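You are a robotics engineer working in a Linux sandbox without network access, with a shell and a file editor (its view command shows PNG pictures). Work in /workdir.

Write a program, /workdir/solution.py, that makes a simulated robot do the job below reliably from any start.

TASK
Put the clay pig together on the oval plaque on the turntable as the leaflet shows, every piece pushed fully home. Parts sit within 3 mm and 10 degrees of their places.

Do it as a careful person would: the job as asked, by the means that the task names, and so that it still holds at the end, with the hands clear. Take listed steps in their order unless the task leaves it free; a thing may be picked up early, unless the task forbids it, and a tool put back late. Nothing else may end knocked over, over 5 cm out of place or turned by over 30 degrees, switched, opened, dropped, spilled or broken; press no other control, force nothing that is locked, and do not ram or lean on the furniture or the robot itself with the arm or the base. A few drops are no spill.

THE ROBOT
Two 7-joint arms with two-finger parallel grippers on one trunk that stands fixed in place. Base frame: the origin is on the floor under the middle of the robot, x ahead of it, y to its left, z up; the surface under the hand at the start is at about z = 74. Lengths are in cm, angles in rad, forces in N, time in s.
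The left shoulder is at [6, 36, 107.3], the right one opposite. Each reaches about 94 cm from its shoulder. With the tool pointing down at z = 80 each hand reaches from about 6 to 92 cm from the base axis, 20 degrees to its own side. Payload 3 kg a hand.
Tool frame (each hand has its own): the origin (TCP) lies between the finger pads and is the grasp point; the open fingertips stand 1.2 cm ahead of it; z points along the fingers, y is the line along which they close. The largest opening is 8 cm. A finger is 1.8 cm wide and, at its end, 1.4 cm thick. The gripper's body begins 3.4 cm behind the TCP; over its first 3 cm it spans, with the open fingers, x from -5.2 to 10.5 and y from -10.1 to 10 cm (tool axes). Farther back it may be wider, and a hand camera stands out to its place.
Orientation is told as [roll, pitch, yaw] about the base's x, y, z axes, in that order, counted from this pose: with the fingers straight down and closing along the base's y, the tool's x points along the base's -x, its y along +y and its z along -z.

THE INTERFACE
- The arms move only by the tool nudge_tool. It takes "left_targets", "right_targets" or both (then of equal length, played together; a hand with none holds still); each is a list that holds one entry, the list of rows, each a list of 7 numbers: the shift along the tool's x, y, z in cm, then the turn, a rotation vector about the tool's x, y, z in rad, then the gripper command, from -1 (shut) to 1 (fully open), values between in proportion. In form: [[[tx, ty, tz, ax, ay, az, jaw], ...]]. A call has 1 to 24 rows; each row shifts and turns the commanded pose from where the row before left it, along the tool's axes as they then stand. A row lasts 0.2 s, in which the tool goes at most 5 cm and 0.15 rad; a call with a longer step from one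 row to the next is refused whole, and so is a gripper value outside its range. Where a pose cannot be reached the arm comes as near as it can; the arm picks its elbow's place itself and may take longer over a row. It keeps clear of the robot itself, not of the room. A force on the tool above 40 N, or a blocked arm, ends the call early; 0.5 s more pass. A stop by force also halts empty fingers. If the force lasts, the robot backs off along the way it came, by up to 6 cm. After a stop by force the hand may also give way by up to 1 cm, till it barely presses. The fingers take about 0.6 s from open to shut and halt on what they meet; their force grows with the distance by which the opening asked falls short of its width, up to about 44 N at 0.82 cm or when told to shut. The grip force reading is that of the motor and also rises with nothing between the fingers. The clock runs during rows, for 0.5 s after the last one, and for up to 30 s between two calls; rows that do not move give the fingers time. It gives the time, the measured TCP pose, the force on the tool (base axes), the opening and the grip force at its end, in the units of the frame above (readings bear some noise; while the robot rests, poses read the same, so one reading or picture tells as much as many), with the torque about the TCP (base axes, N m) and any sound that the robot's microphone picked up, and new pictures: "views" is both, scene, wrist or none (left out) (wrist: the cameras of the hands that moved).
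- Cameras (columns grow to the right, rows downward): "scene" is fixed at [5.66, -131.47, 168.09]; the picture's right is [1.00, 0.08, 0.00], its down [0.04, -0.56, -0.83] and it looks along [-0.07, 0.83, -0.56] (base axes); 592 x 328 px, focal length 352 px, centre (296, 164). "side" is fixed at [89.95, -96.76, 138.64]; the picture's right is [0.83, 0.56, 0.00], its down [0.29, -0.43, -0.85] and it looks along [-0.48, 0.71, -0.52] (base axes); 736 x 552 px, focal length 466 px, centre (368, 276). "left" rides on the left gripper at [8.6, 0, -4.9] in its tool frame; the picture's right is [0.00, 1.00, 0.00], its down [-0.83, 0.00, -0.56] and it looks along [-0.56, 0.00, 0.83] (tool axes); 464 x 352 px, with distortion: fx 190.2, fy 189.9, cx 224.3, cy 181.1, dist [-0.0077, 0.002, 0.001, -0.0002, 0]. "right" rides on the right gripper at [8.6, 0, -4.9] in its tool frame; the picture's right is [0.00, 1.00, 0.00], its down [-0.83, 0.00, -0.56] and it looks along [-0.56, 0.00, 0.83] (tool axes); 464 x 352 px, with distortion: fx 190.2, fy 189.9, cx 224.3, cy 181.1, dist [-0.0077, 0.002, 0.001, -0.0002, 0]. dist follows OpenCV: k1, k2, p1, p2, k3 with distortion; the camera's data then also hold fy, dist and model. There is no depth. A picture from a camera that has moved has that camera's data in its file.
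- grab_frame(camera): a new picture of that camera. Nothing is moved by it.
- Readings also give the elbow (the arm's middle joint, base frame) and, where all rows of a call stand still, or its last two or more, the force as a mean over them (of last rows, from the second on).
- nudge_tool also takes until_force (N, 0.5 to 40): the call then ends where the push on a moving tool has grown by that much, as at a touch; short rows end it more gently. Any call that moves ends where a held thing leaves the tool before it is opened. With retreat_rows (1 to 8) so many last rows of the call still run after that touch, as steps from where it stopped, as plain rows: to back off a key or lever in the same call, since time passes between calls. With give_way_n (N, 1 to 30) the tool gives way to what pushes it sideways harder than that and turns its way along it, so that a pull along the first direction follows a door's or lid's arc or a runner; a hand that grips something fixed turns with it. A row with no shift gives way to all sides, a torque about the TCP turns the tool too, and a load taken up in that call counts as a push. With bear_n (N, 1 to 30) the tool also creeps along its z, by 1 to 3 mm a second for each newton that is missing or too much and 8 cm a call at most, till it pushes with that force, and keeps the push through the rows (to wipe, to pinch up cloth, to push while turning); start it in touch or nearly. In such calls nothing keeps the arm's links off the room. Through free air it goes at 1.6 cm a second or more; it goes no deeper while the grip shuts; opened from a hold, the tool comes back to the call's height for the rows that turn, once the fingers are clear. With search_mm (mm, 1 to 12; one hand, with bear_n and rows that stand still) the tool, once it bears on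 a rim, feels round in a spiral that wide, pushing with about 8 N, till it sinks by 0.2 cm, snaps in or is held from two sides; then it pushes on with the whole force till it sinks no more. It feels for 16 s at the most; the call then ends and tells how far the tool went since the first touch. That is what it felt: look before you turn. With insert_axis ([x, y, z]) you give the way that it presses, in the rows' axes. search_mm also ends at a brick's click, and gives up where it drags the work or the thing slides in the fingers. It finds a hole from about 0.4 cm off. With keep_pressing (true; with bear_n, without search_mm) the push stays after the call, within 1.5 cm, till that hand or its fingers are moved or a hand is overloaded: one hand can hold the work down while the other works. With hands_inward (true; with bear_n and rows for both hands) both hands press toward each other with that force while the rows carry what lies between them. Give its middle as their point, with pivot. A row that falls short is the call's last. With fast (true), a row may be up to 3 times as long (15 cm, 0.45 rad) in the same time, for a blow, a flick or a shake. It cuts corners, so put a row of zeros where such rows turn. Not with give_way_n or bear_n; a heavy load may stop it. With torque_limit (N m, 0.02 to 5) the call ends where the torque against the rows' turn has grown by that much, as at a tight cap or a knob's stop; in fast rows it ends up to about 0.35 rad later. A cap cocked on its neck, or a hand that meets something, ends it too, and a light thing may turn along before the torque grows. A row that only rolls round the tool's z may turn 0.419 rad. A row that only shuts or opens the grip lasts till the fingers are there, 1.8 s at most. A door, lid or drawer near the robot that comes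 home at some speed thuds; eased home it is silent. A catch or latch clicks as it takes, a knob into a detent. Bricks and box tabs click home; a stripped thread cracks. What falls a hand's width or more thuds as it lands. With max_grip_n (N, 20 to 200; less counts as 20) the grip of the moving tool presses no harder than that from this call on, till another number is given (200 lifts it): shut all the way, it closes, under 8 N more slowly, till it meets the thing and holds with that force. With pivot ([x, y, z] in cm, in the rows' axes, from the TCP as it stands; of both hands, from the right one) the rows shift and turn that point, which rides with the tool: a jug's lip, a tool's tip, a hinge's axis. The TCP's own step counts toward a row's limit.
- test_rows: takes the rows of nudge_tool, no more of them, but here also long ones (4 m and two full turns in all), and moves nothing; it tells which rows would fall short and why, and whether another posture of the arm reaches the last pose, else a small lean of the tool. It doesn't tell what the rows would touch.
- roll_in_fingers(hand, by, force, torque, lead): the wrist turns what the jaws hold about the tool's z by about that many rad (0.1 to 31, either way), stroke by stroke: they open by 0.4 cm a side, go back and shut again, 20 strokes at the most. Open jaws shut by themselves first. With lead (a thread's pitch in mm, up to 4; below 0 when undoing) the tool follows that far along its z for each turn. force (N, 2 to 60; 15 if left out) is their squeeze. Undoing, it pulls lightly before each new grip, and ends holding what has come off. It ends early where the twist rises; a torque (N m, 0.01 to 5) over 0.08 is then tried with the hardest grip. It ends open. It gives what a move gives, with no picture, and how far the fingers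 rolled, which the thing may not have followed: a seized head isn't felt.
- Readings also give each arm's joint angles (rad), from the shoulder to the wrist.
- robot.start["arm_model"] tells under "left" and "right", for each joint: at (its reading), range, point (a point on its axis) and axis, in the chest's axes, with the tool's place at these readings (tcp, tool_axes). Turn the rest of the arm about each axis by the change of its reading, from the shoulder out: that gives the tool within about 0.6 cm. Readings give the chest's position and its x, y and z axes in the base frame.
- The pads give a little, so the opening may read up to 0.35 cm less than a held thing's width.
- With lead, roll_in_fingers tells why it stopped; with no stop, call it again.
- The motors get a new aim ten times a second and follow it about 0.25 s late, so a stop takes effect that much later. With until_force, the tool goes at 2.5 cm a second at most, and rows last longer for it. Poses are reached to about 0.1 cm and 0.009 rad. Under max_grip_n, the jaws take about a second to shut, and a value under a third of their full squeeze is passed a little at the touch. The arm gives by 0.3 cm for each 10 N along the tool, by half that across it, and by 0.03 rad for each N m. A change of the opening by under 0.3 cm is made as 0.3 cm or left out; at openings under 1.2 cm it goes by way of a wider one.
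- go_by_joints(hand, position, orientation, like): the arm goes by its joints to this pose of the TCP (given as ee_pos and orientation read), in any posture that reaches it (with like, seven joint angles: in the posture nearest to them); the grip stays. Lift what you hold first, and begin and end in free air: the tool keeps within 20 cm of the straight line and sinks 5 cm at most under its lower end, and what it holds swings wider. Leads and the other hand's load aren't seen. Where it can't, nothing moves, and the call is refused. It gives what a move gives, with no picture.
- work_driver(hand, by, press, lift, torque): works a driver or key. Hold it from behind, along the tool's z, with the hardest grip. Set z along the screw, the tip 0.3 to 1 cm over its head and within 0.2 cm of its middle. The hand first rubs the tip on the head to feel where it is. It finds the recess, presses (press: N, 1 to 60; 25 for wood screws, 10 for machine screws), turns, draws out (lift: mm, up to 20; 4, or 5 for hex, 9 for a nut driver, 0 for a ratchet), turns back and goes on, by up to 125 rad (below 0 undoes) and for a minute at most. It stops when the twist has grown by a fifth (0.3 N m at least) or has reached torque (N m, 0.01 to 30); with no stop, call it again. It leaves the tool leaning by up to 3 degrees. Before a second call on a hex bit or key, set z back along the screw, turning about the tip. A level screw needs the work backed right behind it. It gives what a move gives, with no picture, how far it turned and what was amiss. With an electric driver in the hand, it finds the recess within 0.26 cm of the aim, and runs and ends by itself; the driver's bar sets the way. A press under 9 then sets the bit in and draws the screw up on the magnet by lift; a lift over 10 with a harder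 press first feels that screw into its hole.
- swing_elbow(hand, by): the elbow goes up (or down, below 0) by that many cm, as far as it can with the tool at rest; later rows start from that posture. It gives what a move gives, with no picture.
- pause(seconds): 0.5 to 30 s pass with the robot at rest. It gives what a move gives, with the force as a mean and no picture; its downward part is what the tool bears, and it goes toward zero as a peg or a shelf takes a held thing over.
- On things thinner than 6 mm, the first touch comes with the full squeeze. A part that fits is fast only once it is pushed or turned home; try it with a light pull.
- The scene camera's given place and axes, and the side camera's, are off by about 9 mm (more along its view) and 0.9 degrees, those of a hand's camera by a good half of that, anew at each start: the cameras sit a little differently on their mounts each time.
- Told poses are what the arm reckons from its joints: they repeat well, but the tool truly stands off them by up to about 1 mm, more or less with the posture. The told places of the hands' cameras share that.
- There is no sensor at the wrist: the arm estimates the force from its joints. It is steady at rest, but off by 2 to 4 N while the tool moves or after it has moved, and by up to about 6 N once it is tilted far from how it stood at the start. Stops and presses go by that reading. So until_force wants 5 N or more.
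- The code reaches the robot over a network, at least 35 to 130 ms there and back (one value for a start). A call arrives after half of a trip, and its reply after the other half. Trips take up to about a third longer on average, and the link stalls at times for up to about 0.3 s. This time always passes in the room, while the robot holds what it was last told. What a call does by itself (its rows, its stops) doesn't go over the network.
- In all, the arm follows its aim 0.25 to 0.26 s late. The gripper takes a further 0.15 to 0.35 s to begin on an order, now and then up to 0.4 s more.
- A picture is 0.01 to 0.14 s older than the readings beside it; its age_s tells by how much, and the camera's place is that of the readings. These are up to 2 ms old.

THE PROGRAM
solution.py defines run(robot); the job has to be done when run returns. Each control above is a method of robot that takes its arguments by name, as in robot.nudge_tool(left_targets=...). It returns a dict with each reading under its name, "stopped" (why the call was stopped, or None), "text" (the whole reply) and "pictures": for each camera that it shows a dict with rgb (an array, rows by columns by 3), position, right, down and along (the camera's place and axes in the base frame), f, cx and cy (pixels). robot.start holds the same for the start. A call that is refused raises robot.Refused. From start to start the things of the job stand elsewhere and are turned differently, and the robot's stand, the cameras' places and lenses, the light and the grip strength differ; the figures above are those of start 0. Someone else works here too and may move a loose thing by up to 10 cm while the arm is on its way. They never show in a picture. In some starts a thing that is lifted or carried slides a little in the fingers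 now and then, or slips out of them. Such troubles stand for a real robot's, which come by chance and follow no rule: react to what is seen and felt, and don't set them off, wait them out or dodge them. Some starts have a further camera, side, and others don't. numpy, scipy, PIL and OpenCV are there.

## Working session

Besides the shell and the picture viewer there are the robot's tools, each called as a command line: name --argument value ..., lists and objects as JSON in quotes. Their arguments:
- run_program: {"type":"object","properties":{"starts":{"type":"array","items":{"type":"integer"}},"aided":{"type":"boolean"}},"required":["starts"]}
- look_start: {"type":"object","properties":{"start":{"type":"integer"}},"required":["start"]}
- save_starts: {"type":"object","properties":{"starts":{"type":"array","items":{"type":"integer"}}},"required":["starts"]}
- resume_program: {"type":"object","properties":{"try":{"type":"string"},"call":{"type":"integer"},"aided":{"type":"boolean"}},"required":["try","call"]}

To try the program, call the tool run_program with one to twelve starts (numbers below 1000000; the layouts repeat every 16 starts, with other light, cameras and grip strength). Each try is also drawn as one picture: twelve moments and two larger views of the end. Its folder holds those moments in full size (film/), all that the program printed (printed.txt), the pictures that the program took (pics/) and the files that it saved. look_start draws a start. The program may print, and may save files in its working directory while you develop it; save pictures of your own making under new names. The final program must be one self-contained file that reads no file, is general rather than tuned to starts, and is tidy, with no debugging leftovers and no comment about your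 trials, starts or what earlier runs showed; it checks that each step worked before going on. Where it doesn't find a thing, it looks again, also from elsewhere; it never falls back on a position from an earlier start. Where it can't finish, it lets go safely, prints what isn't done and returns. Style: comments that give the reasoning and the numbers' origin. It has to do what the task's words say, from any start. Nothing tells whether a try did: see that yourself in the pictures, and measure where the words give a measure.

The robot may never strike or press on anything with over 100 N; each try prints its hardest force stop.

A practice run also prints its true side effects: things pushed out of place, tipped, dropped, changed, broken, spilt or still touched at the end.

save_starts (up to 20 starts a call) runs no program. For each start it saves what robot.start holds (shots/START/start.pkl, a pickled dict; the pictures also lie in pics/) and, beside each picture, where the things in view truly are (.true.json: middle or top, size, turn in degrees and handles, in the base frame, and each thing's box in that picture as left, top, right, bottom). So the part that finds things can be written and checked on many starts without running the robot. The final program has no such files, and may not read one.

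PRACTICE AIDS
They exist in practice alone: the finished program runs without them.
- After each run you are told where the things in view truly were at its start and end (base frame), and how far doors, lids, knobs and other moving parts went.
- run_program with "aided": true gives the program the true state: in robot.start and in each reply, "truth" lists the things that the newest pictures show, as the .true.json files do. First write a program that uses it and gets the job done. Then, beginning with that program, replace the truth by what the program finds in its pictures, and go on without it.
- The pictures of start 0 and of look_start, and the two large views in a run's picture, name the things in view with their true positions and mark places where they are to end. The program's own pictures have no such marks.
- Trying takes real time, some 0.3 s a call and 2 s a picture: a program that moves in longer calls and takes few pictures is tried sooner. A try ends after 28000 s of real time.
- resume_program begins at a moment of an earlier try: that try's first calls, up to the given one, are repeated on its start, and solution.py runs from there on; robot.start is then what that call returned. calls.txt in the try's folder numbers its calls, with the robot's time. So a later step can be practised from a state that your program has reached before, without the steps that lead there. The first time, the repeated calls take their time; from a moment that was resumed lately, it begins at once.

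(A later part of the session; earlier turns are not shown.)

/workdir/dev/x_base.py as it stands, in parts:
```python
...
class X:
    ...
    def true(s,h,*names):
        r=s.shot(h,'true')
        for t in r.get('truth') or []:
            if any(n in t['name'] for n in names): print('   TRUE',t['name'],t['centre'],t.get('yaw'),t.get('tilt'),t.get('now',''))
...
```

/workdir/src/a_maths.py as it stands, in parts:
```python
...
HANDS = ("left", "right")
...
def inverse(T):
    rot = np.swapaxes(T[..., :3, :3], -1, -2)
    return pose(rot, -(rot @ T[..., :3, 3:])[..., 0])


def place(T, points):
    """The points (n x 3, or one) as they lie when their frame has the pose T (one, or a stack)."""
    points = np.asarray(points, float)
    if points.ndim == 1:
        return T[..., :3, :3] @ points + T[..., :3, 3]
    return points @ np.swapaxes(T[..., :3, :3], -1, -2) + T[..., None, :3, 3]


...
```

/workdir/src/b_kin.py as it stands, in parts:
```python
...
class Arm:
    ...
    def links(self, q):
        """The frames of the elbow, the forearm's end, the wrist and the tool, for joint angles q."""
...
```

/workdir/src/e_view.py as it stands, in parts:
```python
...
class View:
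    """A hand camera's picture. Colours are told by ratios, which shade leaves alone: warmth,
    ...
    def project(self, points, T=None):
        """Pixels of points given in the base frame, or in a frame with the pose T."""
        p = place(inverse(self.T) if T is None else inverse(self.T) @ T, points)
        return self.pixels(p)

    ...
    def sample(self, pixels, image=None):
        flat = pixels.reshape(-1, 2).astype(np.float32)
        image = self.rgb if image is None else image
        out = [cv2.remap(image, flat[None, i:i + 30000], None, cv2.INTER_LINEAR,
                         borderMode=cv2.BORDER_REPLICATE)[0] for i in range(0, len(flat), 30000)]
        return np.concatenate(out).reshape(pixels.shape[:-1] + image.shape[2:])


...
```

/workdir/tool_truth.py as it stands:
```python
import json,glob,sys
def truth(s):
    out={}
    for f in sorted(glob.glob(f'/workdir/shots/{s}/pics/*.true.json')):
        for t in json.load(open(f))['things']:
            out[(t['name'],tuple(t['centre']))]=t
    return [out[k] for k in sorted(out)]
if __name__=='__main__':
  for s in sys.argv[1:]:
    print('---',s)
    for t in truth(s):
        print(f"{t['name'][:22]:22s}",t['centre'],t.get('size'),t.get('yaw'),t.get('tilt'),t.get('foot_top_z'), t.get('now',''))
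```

View /workdir/start0/pics/000_side.png

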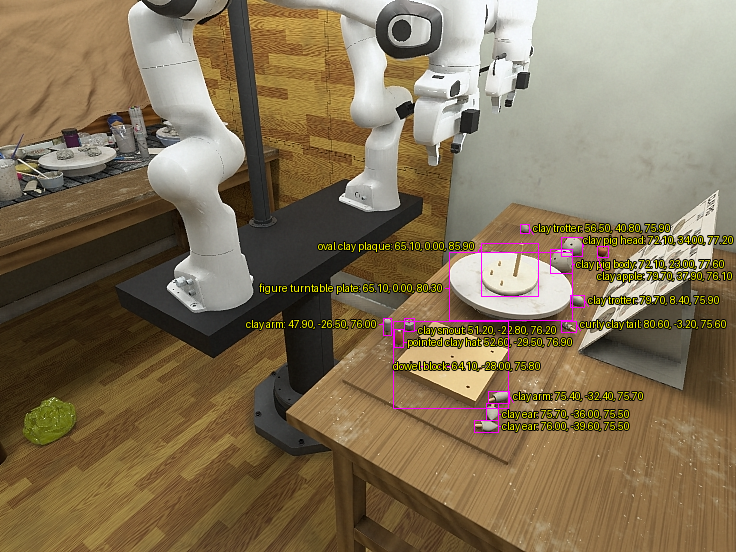

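```bash
cd /workdir; python3 tool_truth.py 0 1 2; cat dev/shapefit.py; python3 -c "
import json
d=json.load(open('shots/0/pics/000_side.true.json'))
print({k:v for k,v in d.items() if k!='things'})
for t in d['things'][:6]: print(t)
"
```

```text
--- 0
clay apple             [79.7, 37.9, 76.1] [2.6, 2.6, 2.4] 115.0 0 [74.9, 77.3] 
clay arm               [47.9, -26.5, 76.0] [1.6, 1.6, 4.1] -102.0 0 [74.0, 78.1] 
clay arm               [75.4, -32.4, 75.7] [1.6, 1.6, 4.1] 146.0 89 [74.9, 76.5] 
clay collar            [73.7, 15.0, 75.4] [4.0, 4.0, 1.1] 116.0 0 [74.9, 76.0] 
clay ear               [75.7, -36.0, 75.5] [2.1, 1.2, 3.9] 17.0 90 [74.9, 76.1] 
clay ear               [76.0, -39.6, 75.5] [2.1, 1.2, 3.9] 124.0 90 [74.9, 76.1] 
clay pig body          [72.1, 23.0, 77.6] [5.5, 5.4, 5.5] -90.0 0 [74.9, 80.4] 
clay pig head          [72.1, 34.0, 77.2] [5.3, 5.2, 4.6] -90.0 0 [74.9, 79.5] 
clay snout             [51.2, -22.8, 76.2] [2.2, 2.2, 2.7] 179.0 180 [74.9, 77.6] 
clay trotter           [56.5, 40.8, 75.9] [2.3, 3.1, 2.1] 61.0 0 [74.9, 77.0] 
clay trotter           [79.7, 8.4, 75.9] [2.3, 3.1, 2.1] -107.0 0 [74.9, 77.0] 
curly clay tail        [80.6, -3.2, 75.6] [1.4, 1.4, 3.5] -109.0 90 [74.9, 76.3] 
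dowel block            [64.1, -28.0, 75.8] [17.0, 17.0, 1.8] -90.0 0 [74.9, 76.7] 
figure turntable plate [65.1, 0.0, 80.3] None None None None 0.0
oval clay plaque       [65.1, 0.0, 85.9] [15.9, 12.4, 10.0] -90.0 0 [80.9, 90.9] 
pointed clay hat       [52.6, -29.5, 76.9] [1.8, 1.8, 4.1] -30.0 0 [74.9, 79.0] 
--- 1
clay apple             [56.1, 28.5, 76.1] [2.6, 2.6, 2.4] 143.0 0 [74.9, 77.3] 
clay arm               [37.9, -29.8, 76.0] [1.6, 1.6, 4.1] -118.0 0 [74.0, 78.1] 
clay arm               [38.2, -18.0, 76.0] [1.6, 1.6, 4.1] 19.0 0 [74.0, 78.1] 
clay collar            [41.4, 19.0, 75.4] [4.0, 4.0, 1.1] 174.0 0 [74.9, 76.0] 
clay ear               [55.5, -51.2, 75.5] [2.1, 1.2, 3.9] 56.0 90 [74.9, 76.1] 
clay ear               [67.2, -32.0, 75.5] [2.1, 1.2, 3.9] -85.0 90 [74.9, 76.1] 
clay pig body          [62.1, 13.0, 77.6] [5.5, 5.4, 5.5] -90.0 0 [74.9, 80.4] 
clay pig head          [62.1, 24.0, 77.2] [5.3, 5.2, 4.6] -90.0 0 [74.9, 79.5] 
clay snout             [43.8, -26.4, 76.2] [2.2, 2.2, 2.7] 65.0 0 [74.9, 77.6] 
clay trotter           [36.0, 9.1, 75.1] [2.3, 3.1, 2.1] -150.0 148 [73.6, 76.6] 
clay trotter           [50.6, 18.6, 75.9] [2.3, 3.1, 2.1] -37.0 0 [74.9, 77.0] 
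curly clay tail        [66.0, -35.6, 75.6] [1.4, 1.4, 3.5] 40.0 90 [74.9, 76.3] 
figure turntable       [55.1, -10.0, 77.1] [17.9, 17.9, 4.4] -90.0 0 [74.9, 79.3] 
figure turntable plate [55.1, -10.0, 80.3] None None None None 0.0
oval clay plaque       [55.1, -10.0, 85.9] [15.9, 12.4, 10.0] -90.0 0 [80.9, 90.9] 
pointed clay hat       [66.3, -27.9, 76.9] [1.8, 1.8, 4.1] 149.0 0 [74.9, 79.0] 
--- 2
clay apple             [51.2, 7.3, 76.1] [2.6, 2.6, 2.4] 84.0 0 [74.9, 77.3] 
clay arm               [48.0, -47.8, 75.7] [1.6, 1.6, 4.1] -158.0 89 [74.9, 76.5] 
clay arm               [72.7, -40.6, 75.7] [1.6, 1.6, 4.1] -25.0 89 [74.9, 76.5] 
clay collar            [56.3, 27.9, 75.4] [4.0, 4.0, 1.1] -29.0 0 [74.9, 76.0] 
clay ear               [47.7, -43.5, 75.5] [2.1, 1.2, 3.9] -86.0 90 [74.9, 76.1] 
clay ear               [49.1, -33.6, 75.5] [2.1, 1.2, 3.9] 16.0 90 [74.9, 76.1] 
clay pig body          [67.1, 13.0, 77.6] [5.5, 5.4, 5.5] -90.0 0 [74.9, 80.4] 
clay pig head          [67.1, 24.0, 77.2] [5.3, 5.2, 4.6] -90.0 0 [74.9, 79.5] 
clay snout             [52.9, -53.3, 76.2] [2.2, 2.2, 2.7] -116.0 0 [74.9, 77.6] 
clay trotter           [74.5, 6.1, 75.9] [2.3, 3.1, 2.1] -65.0 0 [74.9, 77.0] 
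clay trotter           [80.4, 16.8, 75.0] [2.3, 3.1, 2.1] -1.0 180 [74.0, 76.1] 
curly clay tail        [44.8, -44.5, 75.6] [1.4, 1.4, 3.5] -175.0 90 [74.6, 76.5] 
dowel block            [59.1, -38.0, 75.8] [17.0, 17.0, 1.8] -90.0 0 [74.9, 76.7] 
figure turntable plate [60.1, -10.0, 80.3] None None None None 0.0
oval clay plaque       [60.1, -10.0, 85.9] [15.9, 12.4, 10.0] -90.0 0 [80.9, 90.9] 
pointed clay hat       [70.2, -44.8, 76.9] [1.8, 1.8, 4.1] 39.0 0 [74.9, 79.0] 
import pickle,sys,glob
for f in['a_maths','c_solid','e_view']: exec(open(f'/workdir/src/{f}.py').read())
np.set_printoptions(precision=3,suppress=True,linewidth=170)
def M(v): return pose(turn(v[3:6]),v[:3])
def overlay(view,things,half,X,n=260,extra=()):
    c=view.project(np.array([X],float))[0];r=half*view.focal[0]/place(inverse(view.T),np.array(X,float))[2]*1.15;k=n/2/r
    A=np.array([[k,0,n/2-k*c[0]],[0,k,n/2-k*c[1]]])
    im=cv2.warpAffine(np.clip(view.rgb[:,:,::-1],0,255).astype(np.uint8),A,(n,n),flags=cv2.INTER_CUBIC)
    for t in things:
        p,nn,col=outline(view,t,[o for o in list(things)+list(extra) if o is not t])
        for u in (view.project(p,t.T)@A[:,:2].T+A[:,2]) if len(p) else []: cv2.circle(im,tuple((u*8).round().astype(int)),7,(0,255,0),-1,cv2.LINE_AA,3)
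    return im
def sheet(ims,cols,name='/workdir/v/a.png'):
    ims=list(ims)
    while len(ims)%cols: ims.append(ims[0]*0)
    cv2.imwrite(name,np.vstack([np.hstack(ims[i:i+cols]) for i in range(0,len(ims),cols)]))
def dowel(p): return Solid(lathe([(-p[0],p[1]-p[2]),(-p[0]+p[3],p[1]),(0,p[1])],sides=16),'wood')
def prof(z,r,top=None,**k): return lathe(list(zip(z,r)),rings=2*len(z)-1,**k)
DW=[1.2,.27,.12,.17]
def b_arm(p): return [Solid(prof([0,.7,1.5,2.1,p[6]-.35,p[6]-.1,p[6]],[*p[:6],.03]),'clay'),dowel(p[7:11])]
def b_ear(p): return [Solid(prof([0,.4,.9,1.5,2.1,p[6]],p[:6],stretch=p[7]),'clay'),dowel(DW)]
def b_hat(p): return [Solid(prof([0,.5,1.1,1.7,2.4],p[:5]),'red'),Solid(ball([0,0,p[5]],p[6]),'white'),dowel(DW)]
def b_snout(p): return [Solid(prof([0,p[3]/2,p[3]],p[:3]),'clay'),dowel(DW)]+[mark(pose(at=[s*p[4],0,p[3]]),p[5],p[6]) for s in(1,-1)]
def b_trot(p): return [Solid(prof([0,.4,.9,1.4,p[6]-.3,p[6]-.08,p[6]],[*p[:6],.03],stretch=p[7]),'clay'),mark(pose(about(0,np.pi)),p[8])]
def b_apple(p): return [Solid(prof([0,.4,1.0,1.6,p[6]-.35,p[6]-.08,p[6]],[*p[:6],.05]),'red'),Solid(ball([0,0,p[7]],[p[8],p[8],p[9]]),'dark')]
def b_collar(p): return [Solid(prof([0,p[3]/2,p[3]],p[:3]),'red'),mark(pose(at=[0,0,p[3]]),p[4])]
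def b_body(p):
    F=[face_at([s*p[8],-p[9],p[10]],s*p[11]*50,p[12]*50) for s in(1,-1)];Tl=face_at([0,p[13],p[14]],180,p[15]*50)
    P=cut(prof([0,.6,1.4,2.3,3.3,4.4,p[7]],p[:7],sides=48),F)
    return [Solid(cut(P,[Tl]),'clay'),Solid(P[(P[:,2]>3.7)&(P[:,1]>0)],'clay'),mark(pose(about(2,np.pi/4),[0,0,p[7]]),p[17],sides=4)]+[mark(f,p[16]) for f in F+[Tl]]
def b_head(p):
    F=[face_at([s*p[8],0,p[9]],s*90,p[10]*50) for s in(1,-1)]+[face_at([0,-p[11],p[12]],0,p[13]*50),pose(at=[0,0,p[7]])]
    P=cut(prof([0,.5,1.2,2.1,3.1,4.0,p[7]],p[:7],sides=48),F)
    return [Solid(P,'clay')]+[mark(f,p[14]) for f in F]+[Solid(ball([s*p[15],-p[16],p[17]],p[18]),'dark') for s in(1,-1)]
def b_plaque(p):
    top=p[0]
    S=[Solid(lathe([(0,p[1]),(top-.35,p[1]),(top,p[1]-.3)],p[2],48),'white'),Solid(np.r_[box([-p[3],p[4]-p[3],top],[p[3],p[4]+p[3],10-p[5]]),box([-.17,p[4]-.17,9.9],[.17,p[4]+.17,10])],'wood')]
    for x,y in[(p[6],-p[7]),(-p[6],-p[7]),(p[8],-p[9])]: S.append(Solid(lathe([(top,p[10]),(p[11]-.17,p[10]),(p[11],p[10]-.12)],sides=16)+[x,y,0],'wood'))
    return S
def support(solids,T,view,pts,nrm,uv,sid):
    "signed distance of the found edge points from the model outline"
    r=np.zeros(len(pts))
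    for i,s in enumerate(solids):
        m=sid==i
        if m.any():
            q=view.project(s.points,T);h=cv2.convexHull(q.astype(np.float32),returnPoints=False).ravel();q=q[h]
            e=unit((np.roll(q,-1,0)-q)@[[0,-1],[1,0]])
            r[m]=(uv[m]@e.T-np.sum(e*q,1)).max(1)
    return r
def sfit(build,p0,insts,prior=.15,reaches=(5,3,2,2),cal=None):
    "insts: [T, free mask(6), views]"
    p=np.array(p0,float);prior=np.broadcast_to(prior,p.shape)
    for reach in reaches:
        S=build(p);obs=[]
        for k,(T,free,V) in enumerate(insts):
            for v in V:
                t=Thing('',S,T);pts,nrm,uv,w=match_edges(v,t,[],reach)
                if not len(pts): continue
                sid=np.argmin([np.abs((pts@s.planes[:,:3].T+s.planes[:,3]).max(1))+ (0 if s.colour!='clay' else .004) for s in S],0)
                obs.append((k,v,pts,nrm,uv,w,sid))
        def res(x):
            S=build(x[:len(p)]);d=x[len(p):].reshape(-1,6)
            Ts=[pose(turn(d[k,3:]*i[1][3:])@i[0][:3,:3],i[0][:3,3]+d[k,:3]*i[1][:3]) for k,i in enumerate(insts)]
            res.T=Ts
            return np.concatenate([w*support(S,Ts[k],v,pts,nrm,uv,sid) for k,v,pts,nrm,uv,w,sid in obs]+[(x[:len(p)]-p0)/prior*.3,d.ravel()*.5])
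        x0=np.r_[p,np.zeros(6*len(insts))]
        def jac(x):
            r=res(x);return np.array([(res(x+e*.004)-r)/.004 for e in np.eye(len(x))]).T
        s=optimize.least_squares(res,x0,jac,loss='cauchy',f_scale=reach/5,max_nfev=6,bounds=(x0-.4,x0+.4));r=res(s.x);p=s.x[:len(p)]
        for i,T in zip(insts,res.T): i[0]=T
    print(build.__name__,p,'mad',round(np.median(np.abs(r))*1.48,2),len(r))
    for i in insts: print('    ',i[0][:3,3],i[0][:3,2],round(np.degrees(np.arctan2(i[0][1,0],i[0][0,0])),1))
    return p
{'time_s': 0.0}
{'name': 'clay arm', 'centre': [47.9, -26.5, 76.0], 'size': [1.6, 1.6, 4.1], 'yaw': -102.0, 'tilt': 0, 'foot_top_z': [74.0, 78.1], 'box': [383, 318, 391, 335]}
{'name': 'clay arm', 'centre': [75.4, -32.4, 75.7], 'size': [1.6, 1.6, 4.1], 'yaw': 146.0, 'tilt': 89, 'foot_top_z': [74.9, 76.5], 'box': [488, 391, 509, 403]}
{'name': 'curly clay tail', 'centre': [80.6, -3.2, 75.6], 'size': [1.4, 1.4, 3.5], 'yaw': -109.0, 'tilt': 90, 'foot_top_z': [74.9, 76.3], 'box': [561, 321, 576, 332]}
{'name': 'clay pig body', 'centre': [72.1, 23.0, 77.6], 'size': [5.5, 5.4, 5.5], 'yaw': -90.0, 'tilt': 0, 'foot_top_z': [74.9, 80.4], 'box': [550, 249, 572, 273]}
{'name': 'clay collar', 'centre': [73.7, 15.0, 75.4], 'size': [4.0, 4.0, 1.1], 'yaw': 116.0, 'tilt': 0, 'foot_top_z': [74.9, 76.0]}
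{'name': 'clay snout', 'centre': [51.2, -22.8, 76.2], 'size': [2.2, 2.2, 2.7], 'yaw': 179.0, 'tilt': 180, 'foot_top_z': [74.9, 77.6], 'box': [404, 318, 414, 331]}
```

```bash
cd /workdir; ls runs/004_start11/pics runs/003_start0/pics | head -60; ls v; python3 - <<'E'
import pickle
for r in ['003_start0','004_start11']:
    try:
        L=pickle.load(open(f'runs/{r}/log.pkl','rb'))
        print(r,[(l['tag'],l['hand']) for l in L])
    except Exception as e: print(r,e)
E
```

```text
runs/003_start0/pics:
000_left.json
000_left.png
000_right.json
000_right.png
000_scene.json
000_scene.png
000_side.json
000_side.png
003_right.json
003_right.png
005_right.json
005_right.png
008_right.json
008_right.png
010_right.json
010_right.png
012_right.json
012_right.png
014_right.json
014_right.png
017_right.json
017_right.png
019_right.json
019_right.png
023_right.json
023_right.png
025_right.json
025_right.png
028_left.json
028_left.png

runs/004_start11/pics:
000_left.json
000_left.png
000_right.json
000_right.png
000_scene.json
000_scene.png
000_side.json
000_side.png
005_left.json
005_left.png
007_left.json
007_left.png
009_left.json
009_left.png
011_left.json
011_left.png
014_left.json
014_left.png
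016_left.json
016_left.png
018_left.json
018_left.png
020_left.json
020_left.png
023_left.json
023_left.png
025_left.json
a.png
003_start0 [('leaf', 'right'), ('leaf', 'right'), ('leaf', 'right'), ('leaf', 'right'), ('leaf', 'right'), ('leaf', 'right'), ('plaque', 'right'), ('plaque', 'right'), ('ears', 'right'), ('hat', 'right'), ('body', 'left')]
004_start11 [('leaf', 'left'), ('leaf', 'left'), ('leaf', 'left'), ('leaf', 'left'), ('leaf', 'left'), ('leaf', 'left'), ('leaf', 'left'), ('leaf', 'left'), ('leaf', 'left'), ('leaf', 'left'), ('leaf', 'left')]
```

```bash
cd /workdir; python3 - <<'E'
import pickle,cv2,numpy as np
L=pickle.load(open('runs/004_start11/log.pkl','rb'))
ims=[l['pic']['rgb'][:260,:,::-1] for l in L]+[np.zeros((260,464,3),np.uint8)]
cv2.imwrite('v/a.png',np.vstack([np.hstack(ims[i:i+3]) for i in range(0,12,3)]))
E
```

```text
(no output)
```

View /workdir/v/a.png

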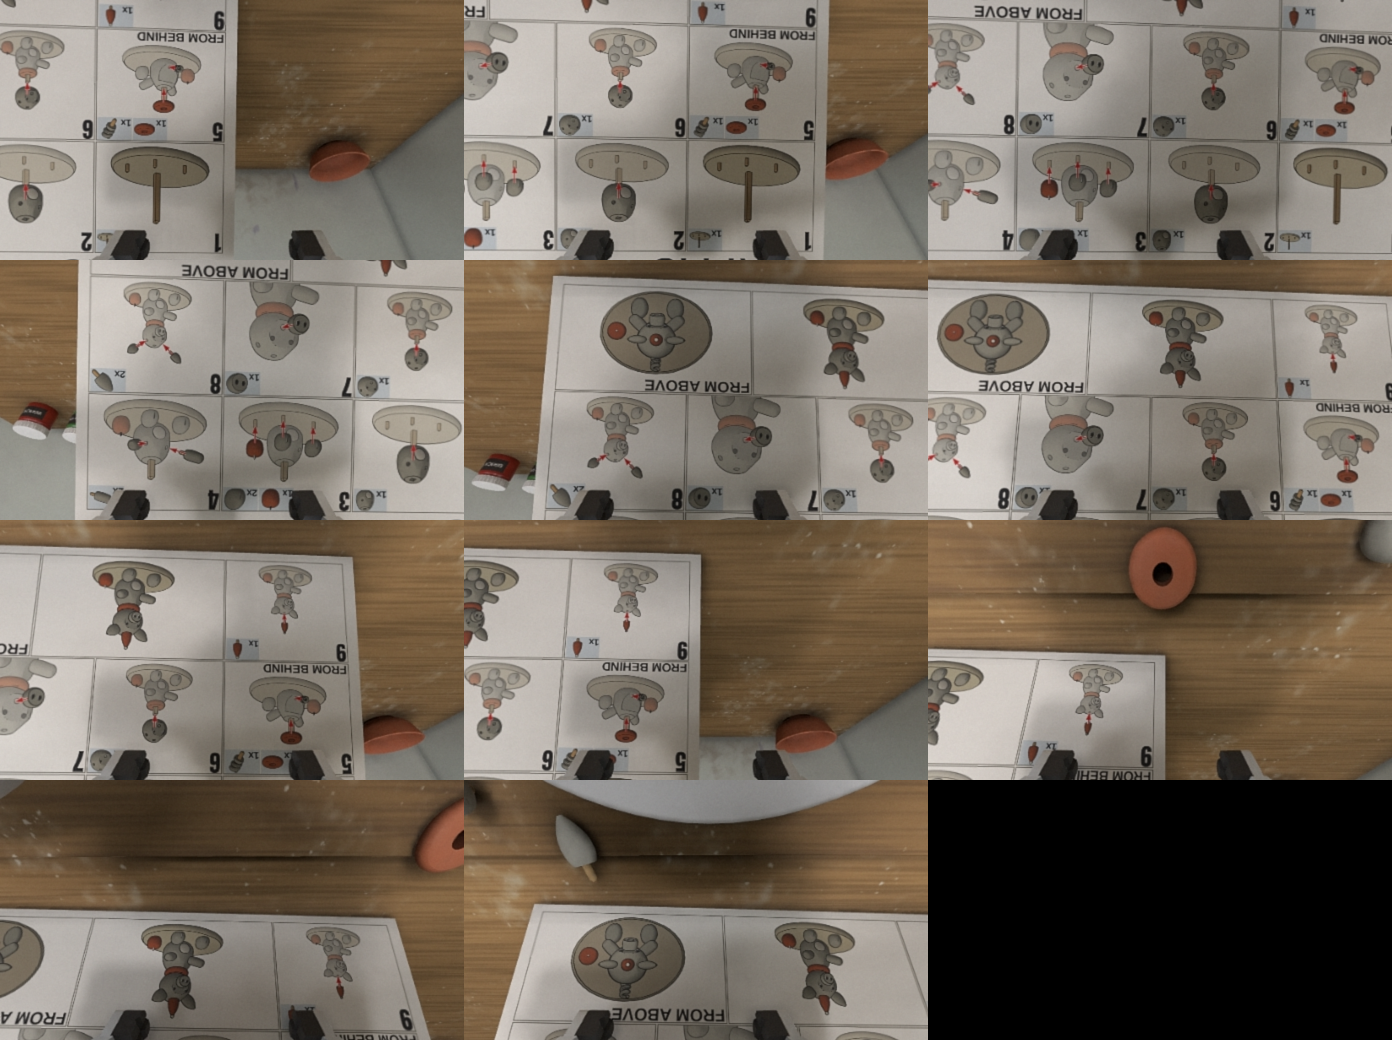

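```bash
cd /workdir; cat dev/e5.py; cat runs/007_start0/log.txt; cat dev/e6.py; head -c 3000 runs/008_start2/log.txt; python3 -c "
import pickle
S=pickle.load(open('shots/0/start.pkl','rb'))
print(S.keys()); print(S['arm_model']['left']['range']); print(S['text'][:1500])"
```

```text
def run(robot):
    x=X(robot);h='left'
    x.goto('right',pose(TOOL_DOWN,[45,-40,105]))
    R=frame_from(dirn(0,-45),EZ)
    G=pose(R,[72.15,23.05,77.5])
    pre=shifted(G,[-3,0,9])
    x.goto(h,shifted(pre,[0,0,8]))
    x.move(h,pre)
    for i in range(3): x.move(h,pre,tag='again')
    x.call(h,[[0]*6+[1]]);x.rep(h,'zero',pre)
    x.call(h,[[0.05,0,0,0,0,0,1]]);x.rep(h,'x.05',pre)
    x.call(h,[[0,0.05,0,0,0,0,1]]);x.rep(h,'y.05',pre)
    x.call(h,[[0,0,0.05,0,0,0,1]]);x.rep(h,'z.05',pre)
    x.last=robot.pause(seconds=1);x.rep(h,'pause',pre)
    x.shot(h,'pre')
    x.move(h,G,step=2);x.move(h,G);x.shot(h,'at')
    x.grip(h,0);print(x.last['text']);x.true(h,'body')
    x.move(h,shifted(G,[0,0,19]));x.true(h,'body')
    top=shifted(G,np.array([66.3,0,90.9])-[72.1,23,74.9])
    x.move(h,shifted(top,[0,0,2]));x.move(h,shifted(top,[0,0,.4]),step=1);x.move(h,shifted(top,[0,0,.4]));x.true(h,'body')
    for d in [.2,.5,1,2,3,4,5,6,7,7.5,8,8.3,8.6,8.9]:
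        x.move(h,shifted(top,[0,0,-d]),step=.2,tag=f'in {d}',until_force=25)
        if x.last['stopped']: break
    print(x.last['text'])
    x.true(h,'body','plate','plaque')
   2.3 r goto dq 0.01 at [ 45.09 -39.96 105.02] err [0.09 0.04 0.02] [-0.003  0.    -0.004] F [-1.1, 0.8, 0.4] M [0.12, -0.07, 0.09] gap 8.01 0.1  
   9.0 l goto dq 0.07 at [69.16 23.   94.5 ] err [ 0.01 -0.05  0.  ] [ 0.  0. -0.] F [0.7, 1.9, 0.5] M [-0.23, 0.33, -0.07] gap 8.01 0.0  
  10.1 l move at [69.15 23.11 86.58] err [0.   0.06 0.08] [ 0.001 -0.002  0.001] F [0.3, 1.1, -0.8] M [-0.05, 0.01, -0.05] gap 8.01 0.1  
  10.9 l again at [69.16 22.98 86.39] err [ 0.01 -0.07 -0.11] [ 0.     0.    -0.002] F [0.8, 0.9, -1.1] M [-0.13, 0.12, -0.01] gap 8.01 0.0  
  11.7 l again at [69.14 23.12 86.51] err [-0.01  0.07  0.01] [-0.  0.  0.] F [0.1, 1.0, -1.0] M [-0.16, -0.02, -0.1] gap 8.01 0.0  
  12.5 l again at [69.15 23.11 86.52] err [0.   0.06 0.02] [-0.  0.  0.] F [0.4, 0.9, -1.3] M [-0.14, 0.0, -0.07] gap 8.01 0.1  
  13.3 l zero at [69.15 23.11 86.51] err [0.   0.06 0.01] [-0.  0.  0.] F [0.2, 0.8, -1.1] M [-0.12, -0.02, -0.1] gap 8.01 0.1  
  14.0 l x.05 at [69.15 23.11 86.52] err [0.   0.06 0.02] [-0.  0.  0.] F [0.3, 0.9, -1.1] M [-0.11, 0.03, -0.09] gap 8.01 0.1  
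  14.8 l y.05 at [69.15 23.   86.52] err [ 0.   -0.05  0.02] [-0.  0.  0.] F [-0.6, 0.9, -0.3] M [-0.11, 0.04, -0.03] gap 8.01 0.1  
  15.6 l z.05 at [69.14 23.01 86.51] err [-0.01 -0.04  0.01] [-0.  0.  0.] F [-0.7, 1.0, -0.3] M [-0.11, 0.04, -0.04] gap 8.01 0.2  
  17.2 l pause at [69.15 23.01 86.52] err [ 0.   -0.04  0.02] [-0.  0.  0.] F [-0.7, 1.0, -0.3] M [-0.1, 0.06, -0.03] gap 8.01 0.1  
  18.8 l move at [72.49 23.2  78.54] err [0.34 0.15 1.04] [-0.05   0.002  0.003] F [0.4, 6.0, 18.0] M [-1.9, 0.95, 0.08] gap 8.01 0.2  
  19.6 l move at [72.45 23.69 78.22] err [0.3  0.64 0.72] [-0.03   0.001  0.004] F [4.3, 19.2, 25.9] M [-2.76, 1.1, -0.46] gap 8.01 0.0  
  21.6 l grip at [72.4 23.5 78.2] F [3.3, 16.8, 27.7] M [-2.27, 1.06, -0.05] gap 5.43 44.1  
t: 21.6
left_ee_pos: [72.4, 23.5, 78.2]
left_orientation: [0.045, 0.784, -3.108]
left_force: [3.3, 16.8, 27.7]
left_mean force: [3.14, 17.78, 26.36]
left_moment: [-2.27, 1.06, -0.05]
left_finger_gap: 5.43
left_gripper_force: 44.1
left_joint angles: [0.421, 0.871, -0.197, 2.032, 0.154, -0.511, -2.939]
left_elbow: [33.51, 25.51, 121.51]
right_ee_pos: [45.01, -39.91, 105.05]
right_orientation: [-0.003, 0.0, -0.004]
right_force: [-1.9, 0.6, 0.1]
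right_mean force: [-1.88, 0.77, 0.05]
right_moment: [0.08, -0.22, 0.01]
right_finger_gap: 8.01
right_gripper_force: 0.1
right_joint angles: [-0.037, -0.452, -0.061, 2.588, -0.035, 1.005, -0.068]
right_elbow: [-0.4, -36.3, 139.3]
left joints allow a turn about the tool's z of: [1.92, -5.585]
chest position: [-0.04, 0.03, 107.3]
chest axes: [[1.0, 0.0, 0.0005], [0.0, 1.0, -0.0002], [-0.0005, 0.0002, 1.0]]
   TRUE clay pig body [71.9, 23.4, 77.7] -88.0 0 
  23.2 l move at [71.5  21.04 94.58] err [-0.65 -2.01 -1.92] [ 0.079 -0.003 -0.006] F [0.4, 1.1, -4.9] M [0.09, -0.06, -0.12] gap 5.43 44.0  
   TRUE clay pig body [71.0, 21.0, 94.1] -89.0 7 
  25.1 l move at [66.41  0.02 95.54] err [ 0.06 -0.03  0.04] [ 0.001 -0.002  0.005] F [-0.3, 1.3, -2.3] M [-0.01, 0.11, 0.04] gap 5.43 44.4  
  26.0 l move at [66.44  0.04 94.2 ] err [ 0.09 -0.01  0.3 ] [-0.004 -0.006 -0.005] F [-1.2, 0.4, 2.0] M [-0.12, -0.09, 0.08] gap 5.43 43.7  
  26.8 l move at [66.44  0.05 94.2 ] err [ 0.09 -0.    0.3 ] [ 0.    -0.002  0.006] F [-0.6, 2.1, 9.9] M [-0.03, 0.0, 0.0] gap 5.43 44.0  
   TRUE clay pig body [66.0, 0.0, 93.7] -88.0 2 
  28.5 l in 0.2 at [66.4   0.05 94.19] err [ 0.05 -0.    0.89] [-0.008 -0.011 -0.003] F [0.6, 2.6, 27.1] M [-0.02, 0.02, 0.13] gap 5.43 43.9  
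  29.9 l in 0.5 at [66.4   0.06 94.15] err [0.05 0.01 1.15] [-0.011 -0.009 -0.001] F [-1.2, 3.1, 1.9] M [-0.25, 0.08, -0.12] gap 5.43 44.3 stopped in row 5 (left hand): the force on the tool passed its limit at 42 N (the readings are from after the stop); the commanded pose is now the measured one 
t: 29.9
left_ee_pos: [66.4, 0.06, 94.15]
left_orientation: [0.016, 0.794, -3.131]
left_force: [-1.2, 3.1, 1.9]
left_moment: [-0.25, 0.08, -0.12]
left_finger_gap: 5.43
left_gripper_force: 44.3
left_joint angles: [1.491, 0.808, -0.922, 2.009, 0.585, 0.017, -2.789]
left_elbow: [14.68, 10.3, 125.5]
right_ee_pos: [45.09, -39.99, 105.0]
right_orientation: [-0.003, 0.0, -0.004]
right_force: [-1.9, 0.9, -0.6]
right_moment: [0.07, -0.27, 0.13]
right_finger_gap: 8.01
right_gripper_force: 0.0
right_joint angles: [-0.037, -0.452, -0.061, 2.588, -0.035, 1.005, -0.068]
right_elbow: [-0.4, -36.3, 139.3]
left joints allow a turn about the tool's z of: [2.269, -5.236]
chest position: [0.01, 0.01, 107.3]
chest axes: [[1.0, 0.0, 0.0], [0.0, 1.0, 0.0], [0.0, 0.0, 1.0]]
stops so far: 1, the hardest at 42 N
stopped in row 5 (left hand): the force on the tool passed its limit at 42 N (the readings are from after the stop); the commanded pose is now the measured one
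   TRUE clay pig body [65.9, 0.0, 93.6] -88.0 7 
   TRUE oval clay plaque [65.5, -0.4, 85.9] -87.0 0 
   TRUE figure turntable plate [65.5, -0.4, 80.3] None None 0.1
def run(robot):
    x=X(robot)
    def v(h,tag,t,d,az,pitch,off,zmin=0):
        T=lookat(t,d,az,pitch,off);T[2,3]=max(T[2,3],zmin)
        if not len(x.arm[h].postures(T)): print('no',tag,az);return
        x.goto(h,T);x.shot(h,tag)
    x.goto('left',pose(TOOL_DOWN,[45,30,105]))
    for az,el,d in [(0,56,20),(-70,56,20),(-140,56,20),(-40,85,20),(60,75,20),(0,35,22)]:
        v('right','cal',(59.1,-38,76.7),d,az,55.7-el,0)
    x.goto('right',pose(TOOL_DOWN,[50,-45,88]))
    for a in [(8.5,0,0,25),(10,0,30,15),(10,-60,25,15),(10,-120,15,15),(10,60,25,15)]: v('right','tail',(44.8,-44.5,75.6),*a)
    for a in [(8.5,0,0,25),(11,0,35,15),(11,-70,25,15),(11,70,25,15)]: v('right','snout',(52.9,-53.3,76.5),*a)
    x.goto('right',pose(TOOL_DOWN,[50,-35,105]))
    for a in [(10,0,0,25),(11,0,30,15),(11,-60,15,10),(11,-120,5,5)]: v('left','collar',(56.3,27.9,75.4),*a)
    x.goto('left',pose(TOOL_DOWN,[50,15,95]))
    for a in [(11,0,0,25),(12,0,30,15),(12,-70,15,10),(12,-140,5,5)]: v('left','apple',(51.2,7.3,76.1),*a,84)
    x.goto('left',pose(TOOL_DOWN,[70,15,95]))
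    for a in [(11,-60,-10,25),(12,-90,0,10),(12,-120,0,5),(12,-170,0,5)]: v('left','trot',(74.5,6.1,75.9),*a,84)
    for a in [(12,-60,0,20),(12,-90,10,10),(12,-130,0,5)]: v('left','trot2',(80.4,16.8,75),*a,83)
    x.goto('left',pose(about(2,-3)@TOOL_DOWN,[66,18,90]))
    for a in [(13,-180,0,0),(13,-150,5,0),(13,-210,5,0)]: v('left','back',(67.1,13,77.6),*a,84.5)
   2.0 l goto dq 0.01 at [ 44.99  29.95 105.05] err [-0.01 -0.05  0.05] [ 0.    -0.005  0.   ] F [0.3, 0.9, -0.6] M [-0.21, -0.07, 0.0] gap 7.99 0.0  
   3.5 r goto dq 0.02 at [ 56.48 -38.02  88.3 ] err [-0.01  -0.02  -0.036] [ 0.    -0.002  0.004] F [0.8, -1.7, 0.8] M [0.27, 0.09, 0.07] gap 7.99 0.0  
   6.8 r goto dq 0.07 at [ 58.16 -35.53  88.34] err [-0.047  0.018  0.004] [-0.001 -0.004  0.002] F [-2.2, -1.0, -1.4] M [0.12, -0.18, -0.06] gap 7.99 0.1  
  16.4 r goto dq 0.02 at [ 61.09 -36.35  88.37] err [-0.009 -0.027  0.034] [0.001 0.001 0.003] F [0.5, 1.8, -0.6] M [-0.12, 0.09, -0.15] gap 7.99 0.0  
  24.7 r goto dq 0.00 at [ 61.63 -40.15  88.13] err [-0.043  0.009 -0.012] [ 0.    -0.002 -0.005] F [-1.1, 1.9, -2.2] M [0.07, -0.11, 0.08] gap 7.99 0.1  
  27.1 r goto dq 0.01 at [ 59.78 -36.85  88.59] err [0.02  0.006 0.039] [-0.004 -0.     0.   ] F [-1.2, 0.0, -0.6] M [0.04, -0.13, 0.06] gap 7.99 0.1  
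  29.3 r goto dq 0.04 at [ 50.84 -38.04  87.84] err [-0.016 -0.04   0.065] [-0.002 -0.002 -0.001] F [-2.4, -0.2, 0.9] M [0.0, -0.06, 0.04] gap 7.99 0.0  
  30.9 r goto dq 0.17 at [ 49.99 -45.01  88.04] err [-0.01 -0.01  0.04] [0.003 0.    0.004] F [-0.5, -0.1, -1.6] M [0.11, -0.05, 0.01] gap 7.99 0.0  
  32.1 r goto dq 0.01 at [ 52.07 -44.58  79.11] err [ 0.044 -0.08   0.022] [0.001 0.    0.002] F [-1.2, 0.8, -1.7] M [-0.07, -0.09, -0.01] gap 7.99 0.1  
  37.0 r goto dq 0.06 at [ 47.1  -44.48  82.16] err [-0.016  0.02  -0.017] [0.003 0.002 0.003] F [-1.4, -0.2, 0.9] M [0.03, -0.13, 0.14] gap 7.99 0.1  
  41.1 r goto dq 0.04 at [ 46.22 -47.    81.93] err [-0.02  -0.005 -0.021] [-0.001  0.004 -0.001] F [-1.5, -0.2, 0.1] M [-0.01, -0.07, -0.04] gap 7.99 0.0  
  45.8 r goto dq 0.00 at [ 42.83 -47.88  81.4 ] err [-0.     0.032  0.046] [-0.  0.  0.] F [1.0, 1.2, -0.9] M [0.0, 0.12, 0.06] gap 7.99 0.0  
  54.3 r goto dq 0.00 at [ 46.25 -41.98  81.93] err [ 0.01   0.025 -0.021] [0.002 0.001 0.001] F [-2.1, -0.6, -0.6] M [0.17, -0.16, -0.02] gap 7.99 0.1  
  58.6 r goto dq 0.01 at [ 60.12 -53.33  79.97] err [-0.006 -0.03  -0.018] [0.    0.    0.002] F [-1.0, -0.6, 0.6] M [0.07, -0.04, -0.05] gap 7.99 0.1  
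  60.7 r goto dq 0.01 at [ 53.81 -53.34  83.85] err [-0.012 -0.04   0.012] [-0.002  0.002 -0.003] F [-1.3, 0.3, 0.6] M [0.06, -0.03, 0.1] gap 7.99 0.0  
  64.5 r goto dq 0.03 at [ 53.66 -55.35  83.55] err [ 0.014  0.001 -0.016] [-0.    -0.004  0.001] F [-1.9, 0.7, 1.1] M [-0.02, -0.13, 0.0] gap 7.99 0.0  
  73.0 r goto dq 0.01 at [ 53.61 -51.25  83.58] err [-0.036 -0.001  0.014] [ 0.002 -0.001 -0.002] F [-1.0, 0.6, -1.5] M [0.26, -0.07, -0.03] gap 7.99 0.1  
  77.7 r goto dq 0.01 at [ 49.97 -34.97 105.01] err [-0.03  0.03  0.01] [0. 0. 0.] F [-1.2, -0.7, -0.7] M [0.07, -0.14, 0.05] gap 7.99 0.1  
  80.0 l goto dq 0.01 at [63.29 27.86 80.38] err [ 0.006 -0.04   0.011] [ 0.004  0.003 -0.002] F [0.2, 1.6, -0.9] M [-0.31, 0.06, 0.09] gap 7.99 0.1  
  82.1 l goto dq 0.03 at [57.89 27.88 82.65] err [ 0.032 -0.02   0.02 ] [-0.002  0.002  0.001] F [2.0, 1.1, dict_keys(['stopped', 'text', 't', 'left_ee_pos', 'left_orientation', 'left_force', 'left_moment', 'left_finger_gap', 'left_gripper_force', 'left_joint angles', 'left_elbow', 'right_ee_pos', 'right_orientation', 'right_force', 'right_moment', 'right_finger_gap', 'right_gripper_force', 'right_joint angles', 'right_elbow', 'chest position', 'chest axes', 'pictures', 'arm_model'])
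[[-2.86234, 2.86234], [-1.72788, 1.72788], [-2.86234, 2.86234], [0.10472, 3.03687], [-2.86234, 2.86234], [-0.57596, 3.12414], [-3.64774, 2.07694]]
t: 0.0
left_ee_pos: [47.64, 28.99, 113.76]
left_orientation: [0.0, 0.0, 0.0]
left_force: [0.0, 0.0, 0.0]
left_moment: [0.0, 0.0, 0.0]
left_finger_gap: 8.01
left_gripper_force: 0.1
left_joint angles: [0.063, -0.428, 0.091, 2.337, 0.04, 1.232, 0.131]
left_elbow: [0.32, 35.59, 139.5]
right_ee_pos: [52.58, -14.84, 112.64]
right_orientation: [0.0, 0.0, 0.0]
right_force: [0.0, 0.0, 0.0]
right_moment: [0.0, 0.0, 0.0]
right_finger_gap: 8.01
right_gripper_force: 0.0
right_joint angles: [0.323, -0.145, 0.099, 2.091, 0.016, 1.196, 0.415]
right_elbow: [9.11, -34.09, 139.78]
chest position: [0.01, 0.01, 107.3]
chest axes: [[1.0, 0.0, 0.0], [0.0, 1.0, 0.0], [0.0, 0.0, 1.0]]
```

```bash
cd /workdir; cat > dev/sph.py <<'E'
import pickle,sys
for f in['a_maths','b_kin','c_solid','e_view']: exec(open(f'/workdir/src/{f}.py').read())
SPH=[[(0,5.5,0,6.3),(0,-5.5,0,6.3),(-6,0,5,6.5),(-8.25,0,11,6.2),(-8.25,0,17,6)],
[(0,5,-17,5),(0,8,-11,4),(0,9,-6,4),(0,8.2,0,5.5),(0,2,0,5.6)],
[(-8.8,0,-3.5,5.2),(-8.8,0,2,5.2),(-4,0,0,5.8)],
[(0,0,-13.5,5.2),(6,0,-12.5,3.2),(-6,0,-12.5,3.2)]]
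ims=[]
for s in [0,int(sys.argv[1])]:
    S=pickle.load(open(f'/workdir/shots/{s}/start.pkl','rb'))
    if 'side' not in S['pictures']: print('no side',s);continue
    v=View(S['pictures']['side']);k=2.4
    im=cv2.resize(S['pictures']['side']['rgb'][:,:,::-1],None,fx=k,fy=k,interpolation=cv2.INTER_CUBIC)
    for h in HANDS:
        A=Arm(h,S)
        for F,L,c in zip(A.links(S[h+'_joint angles']),SPH,[(0,0,255),(0,255,0),(255,0,0),(0,255,255)]):
            for *p,r in L:
                w=place(F,p);u=v.project(w[None])[0];z=place(inverse(v.T),w)[2]
                cv2.circle(im,tuple((u*k).astype(int)),int(r*v.focal[0]/z*k),c,1,cv2.LINE_AA)
    ims.append(im[:500,300:1500])
cv2.imwrite('/workdir/v/a.png',np.vstack(ims))
E
ls shots/*/pics/*side.png; python3 dev/sph.py 2
```

```text
shots/0/pics/000_side.png
shots/1/pics/000_side.png
shots/10/pics/000_side.png
shots/11/pics/000_side.png
shots/12/pics/000_side.png
shots/13/pics/000_side.png
shots/14/pics/000_side.png
shots/15/pics/000_side.png
shots/2/pics/000_side.png
shots/3/pics/000_side.png
shots/4/pics/000_side.png
shots/5/pics/000_side.png
shots/6/pics/000_side.png
shots/7/pics/000_side.png
shots/8/pics/000_side.png
shots/9/pics/000_side.png
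```

View /workdir/v/a.png

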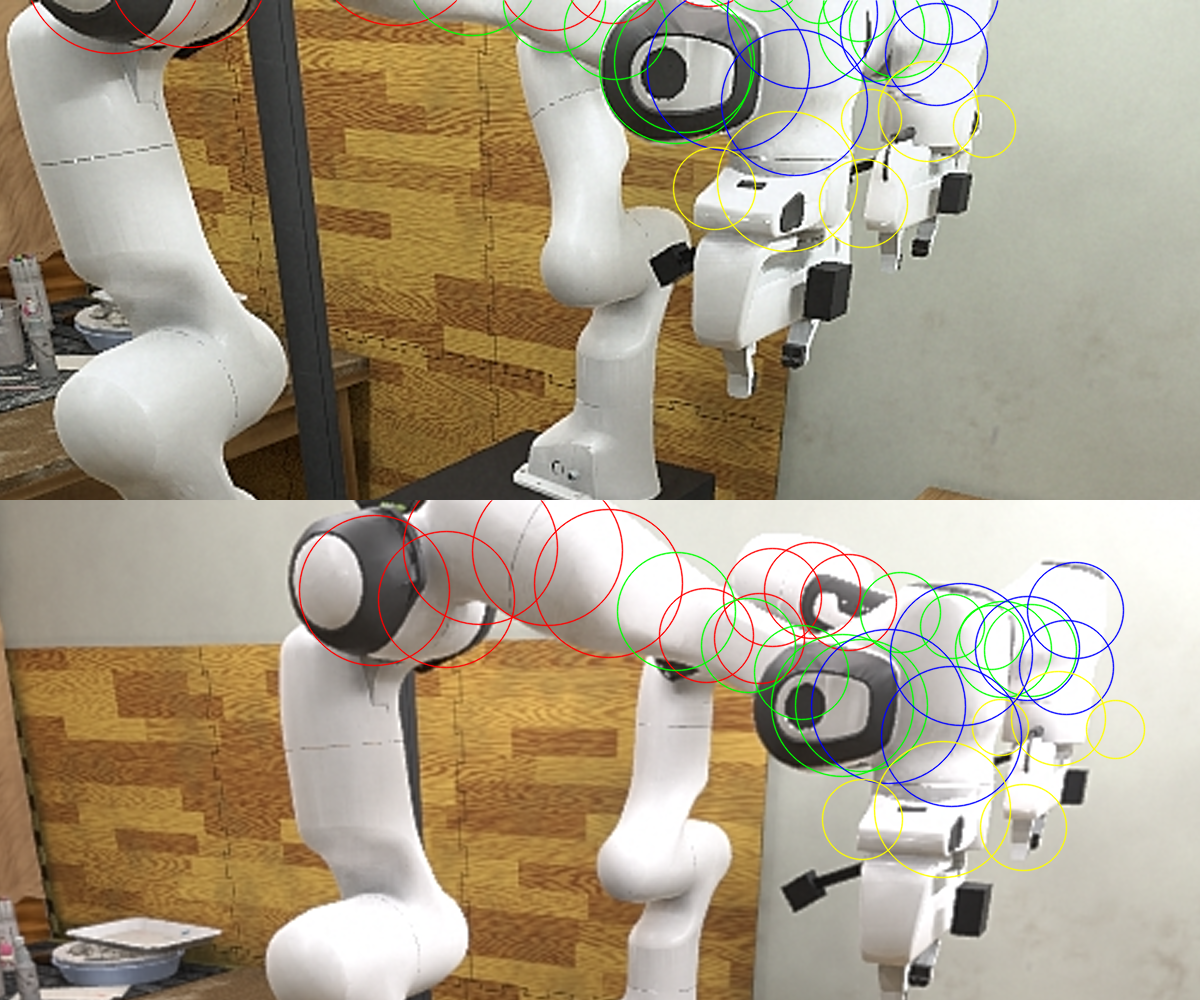

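```bash
cd /workdir; cat > dev/ortho0.py <<'E'
import pickle,sys
sys.path.insert(0,'/workdir')
from tool_truth import truth
for f in['a_maths','b_kin','c_solid','e_view']: exec(open(f'/workdir/src/{f}.py').read())
ims=[]
for s in range(16):
    S=pickle.load(open(f'/workdir/shots/{s}/start.pkl','rb'))
    P=np.array([t for t in truth(s) if 'plaque' in t['name']][0]['centre'][:2])
    k=3
    gx,gy=np.meshgrid(np.arange(45,-30,-1/k),np.arange(70,-60,-1/k),indexing='ij')
    W=np.stack([gx+P[0],gy+P[1],gx*0+74.9],-1)
    a=[View(S['pictures'][h]).sample(View(S['pictures'][h]).project(W)) for h in HANDS]
    im=np.where((gy+P[1]>7)[...,None],a[0],a[1]).astype(np.uint8)[:,:,::-1].copy()
    cv2.rectangle(im,((70-45)*k,(45-16)*k),((70+45)*k,(45+16)*k),(0,255,0),1)
    cv2.putText(im,str(s),(3,15),0,.6,(0,255,255),2)
    ims.append(im)
cv2.imwrite('/workdir/v/a.png',np.vstack([np.hstack(ims[i:i+4]) for i in range(0,16,4)]))
E
python3 dev/ortho0.py
```

```text
(no output)
```

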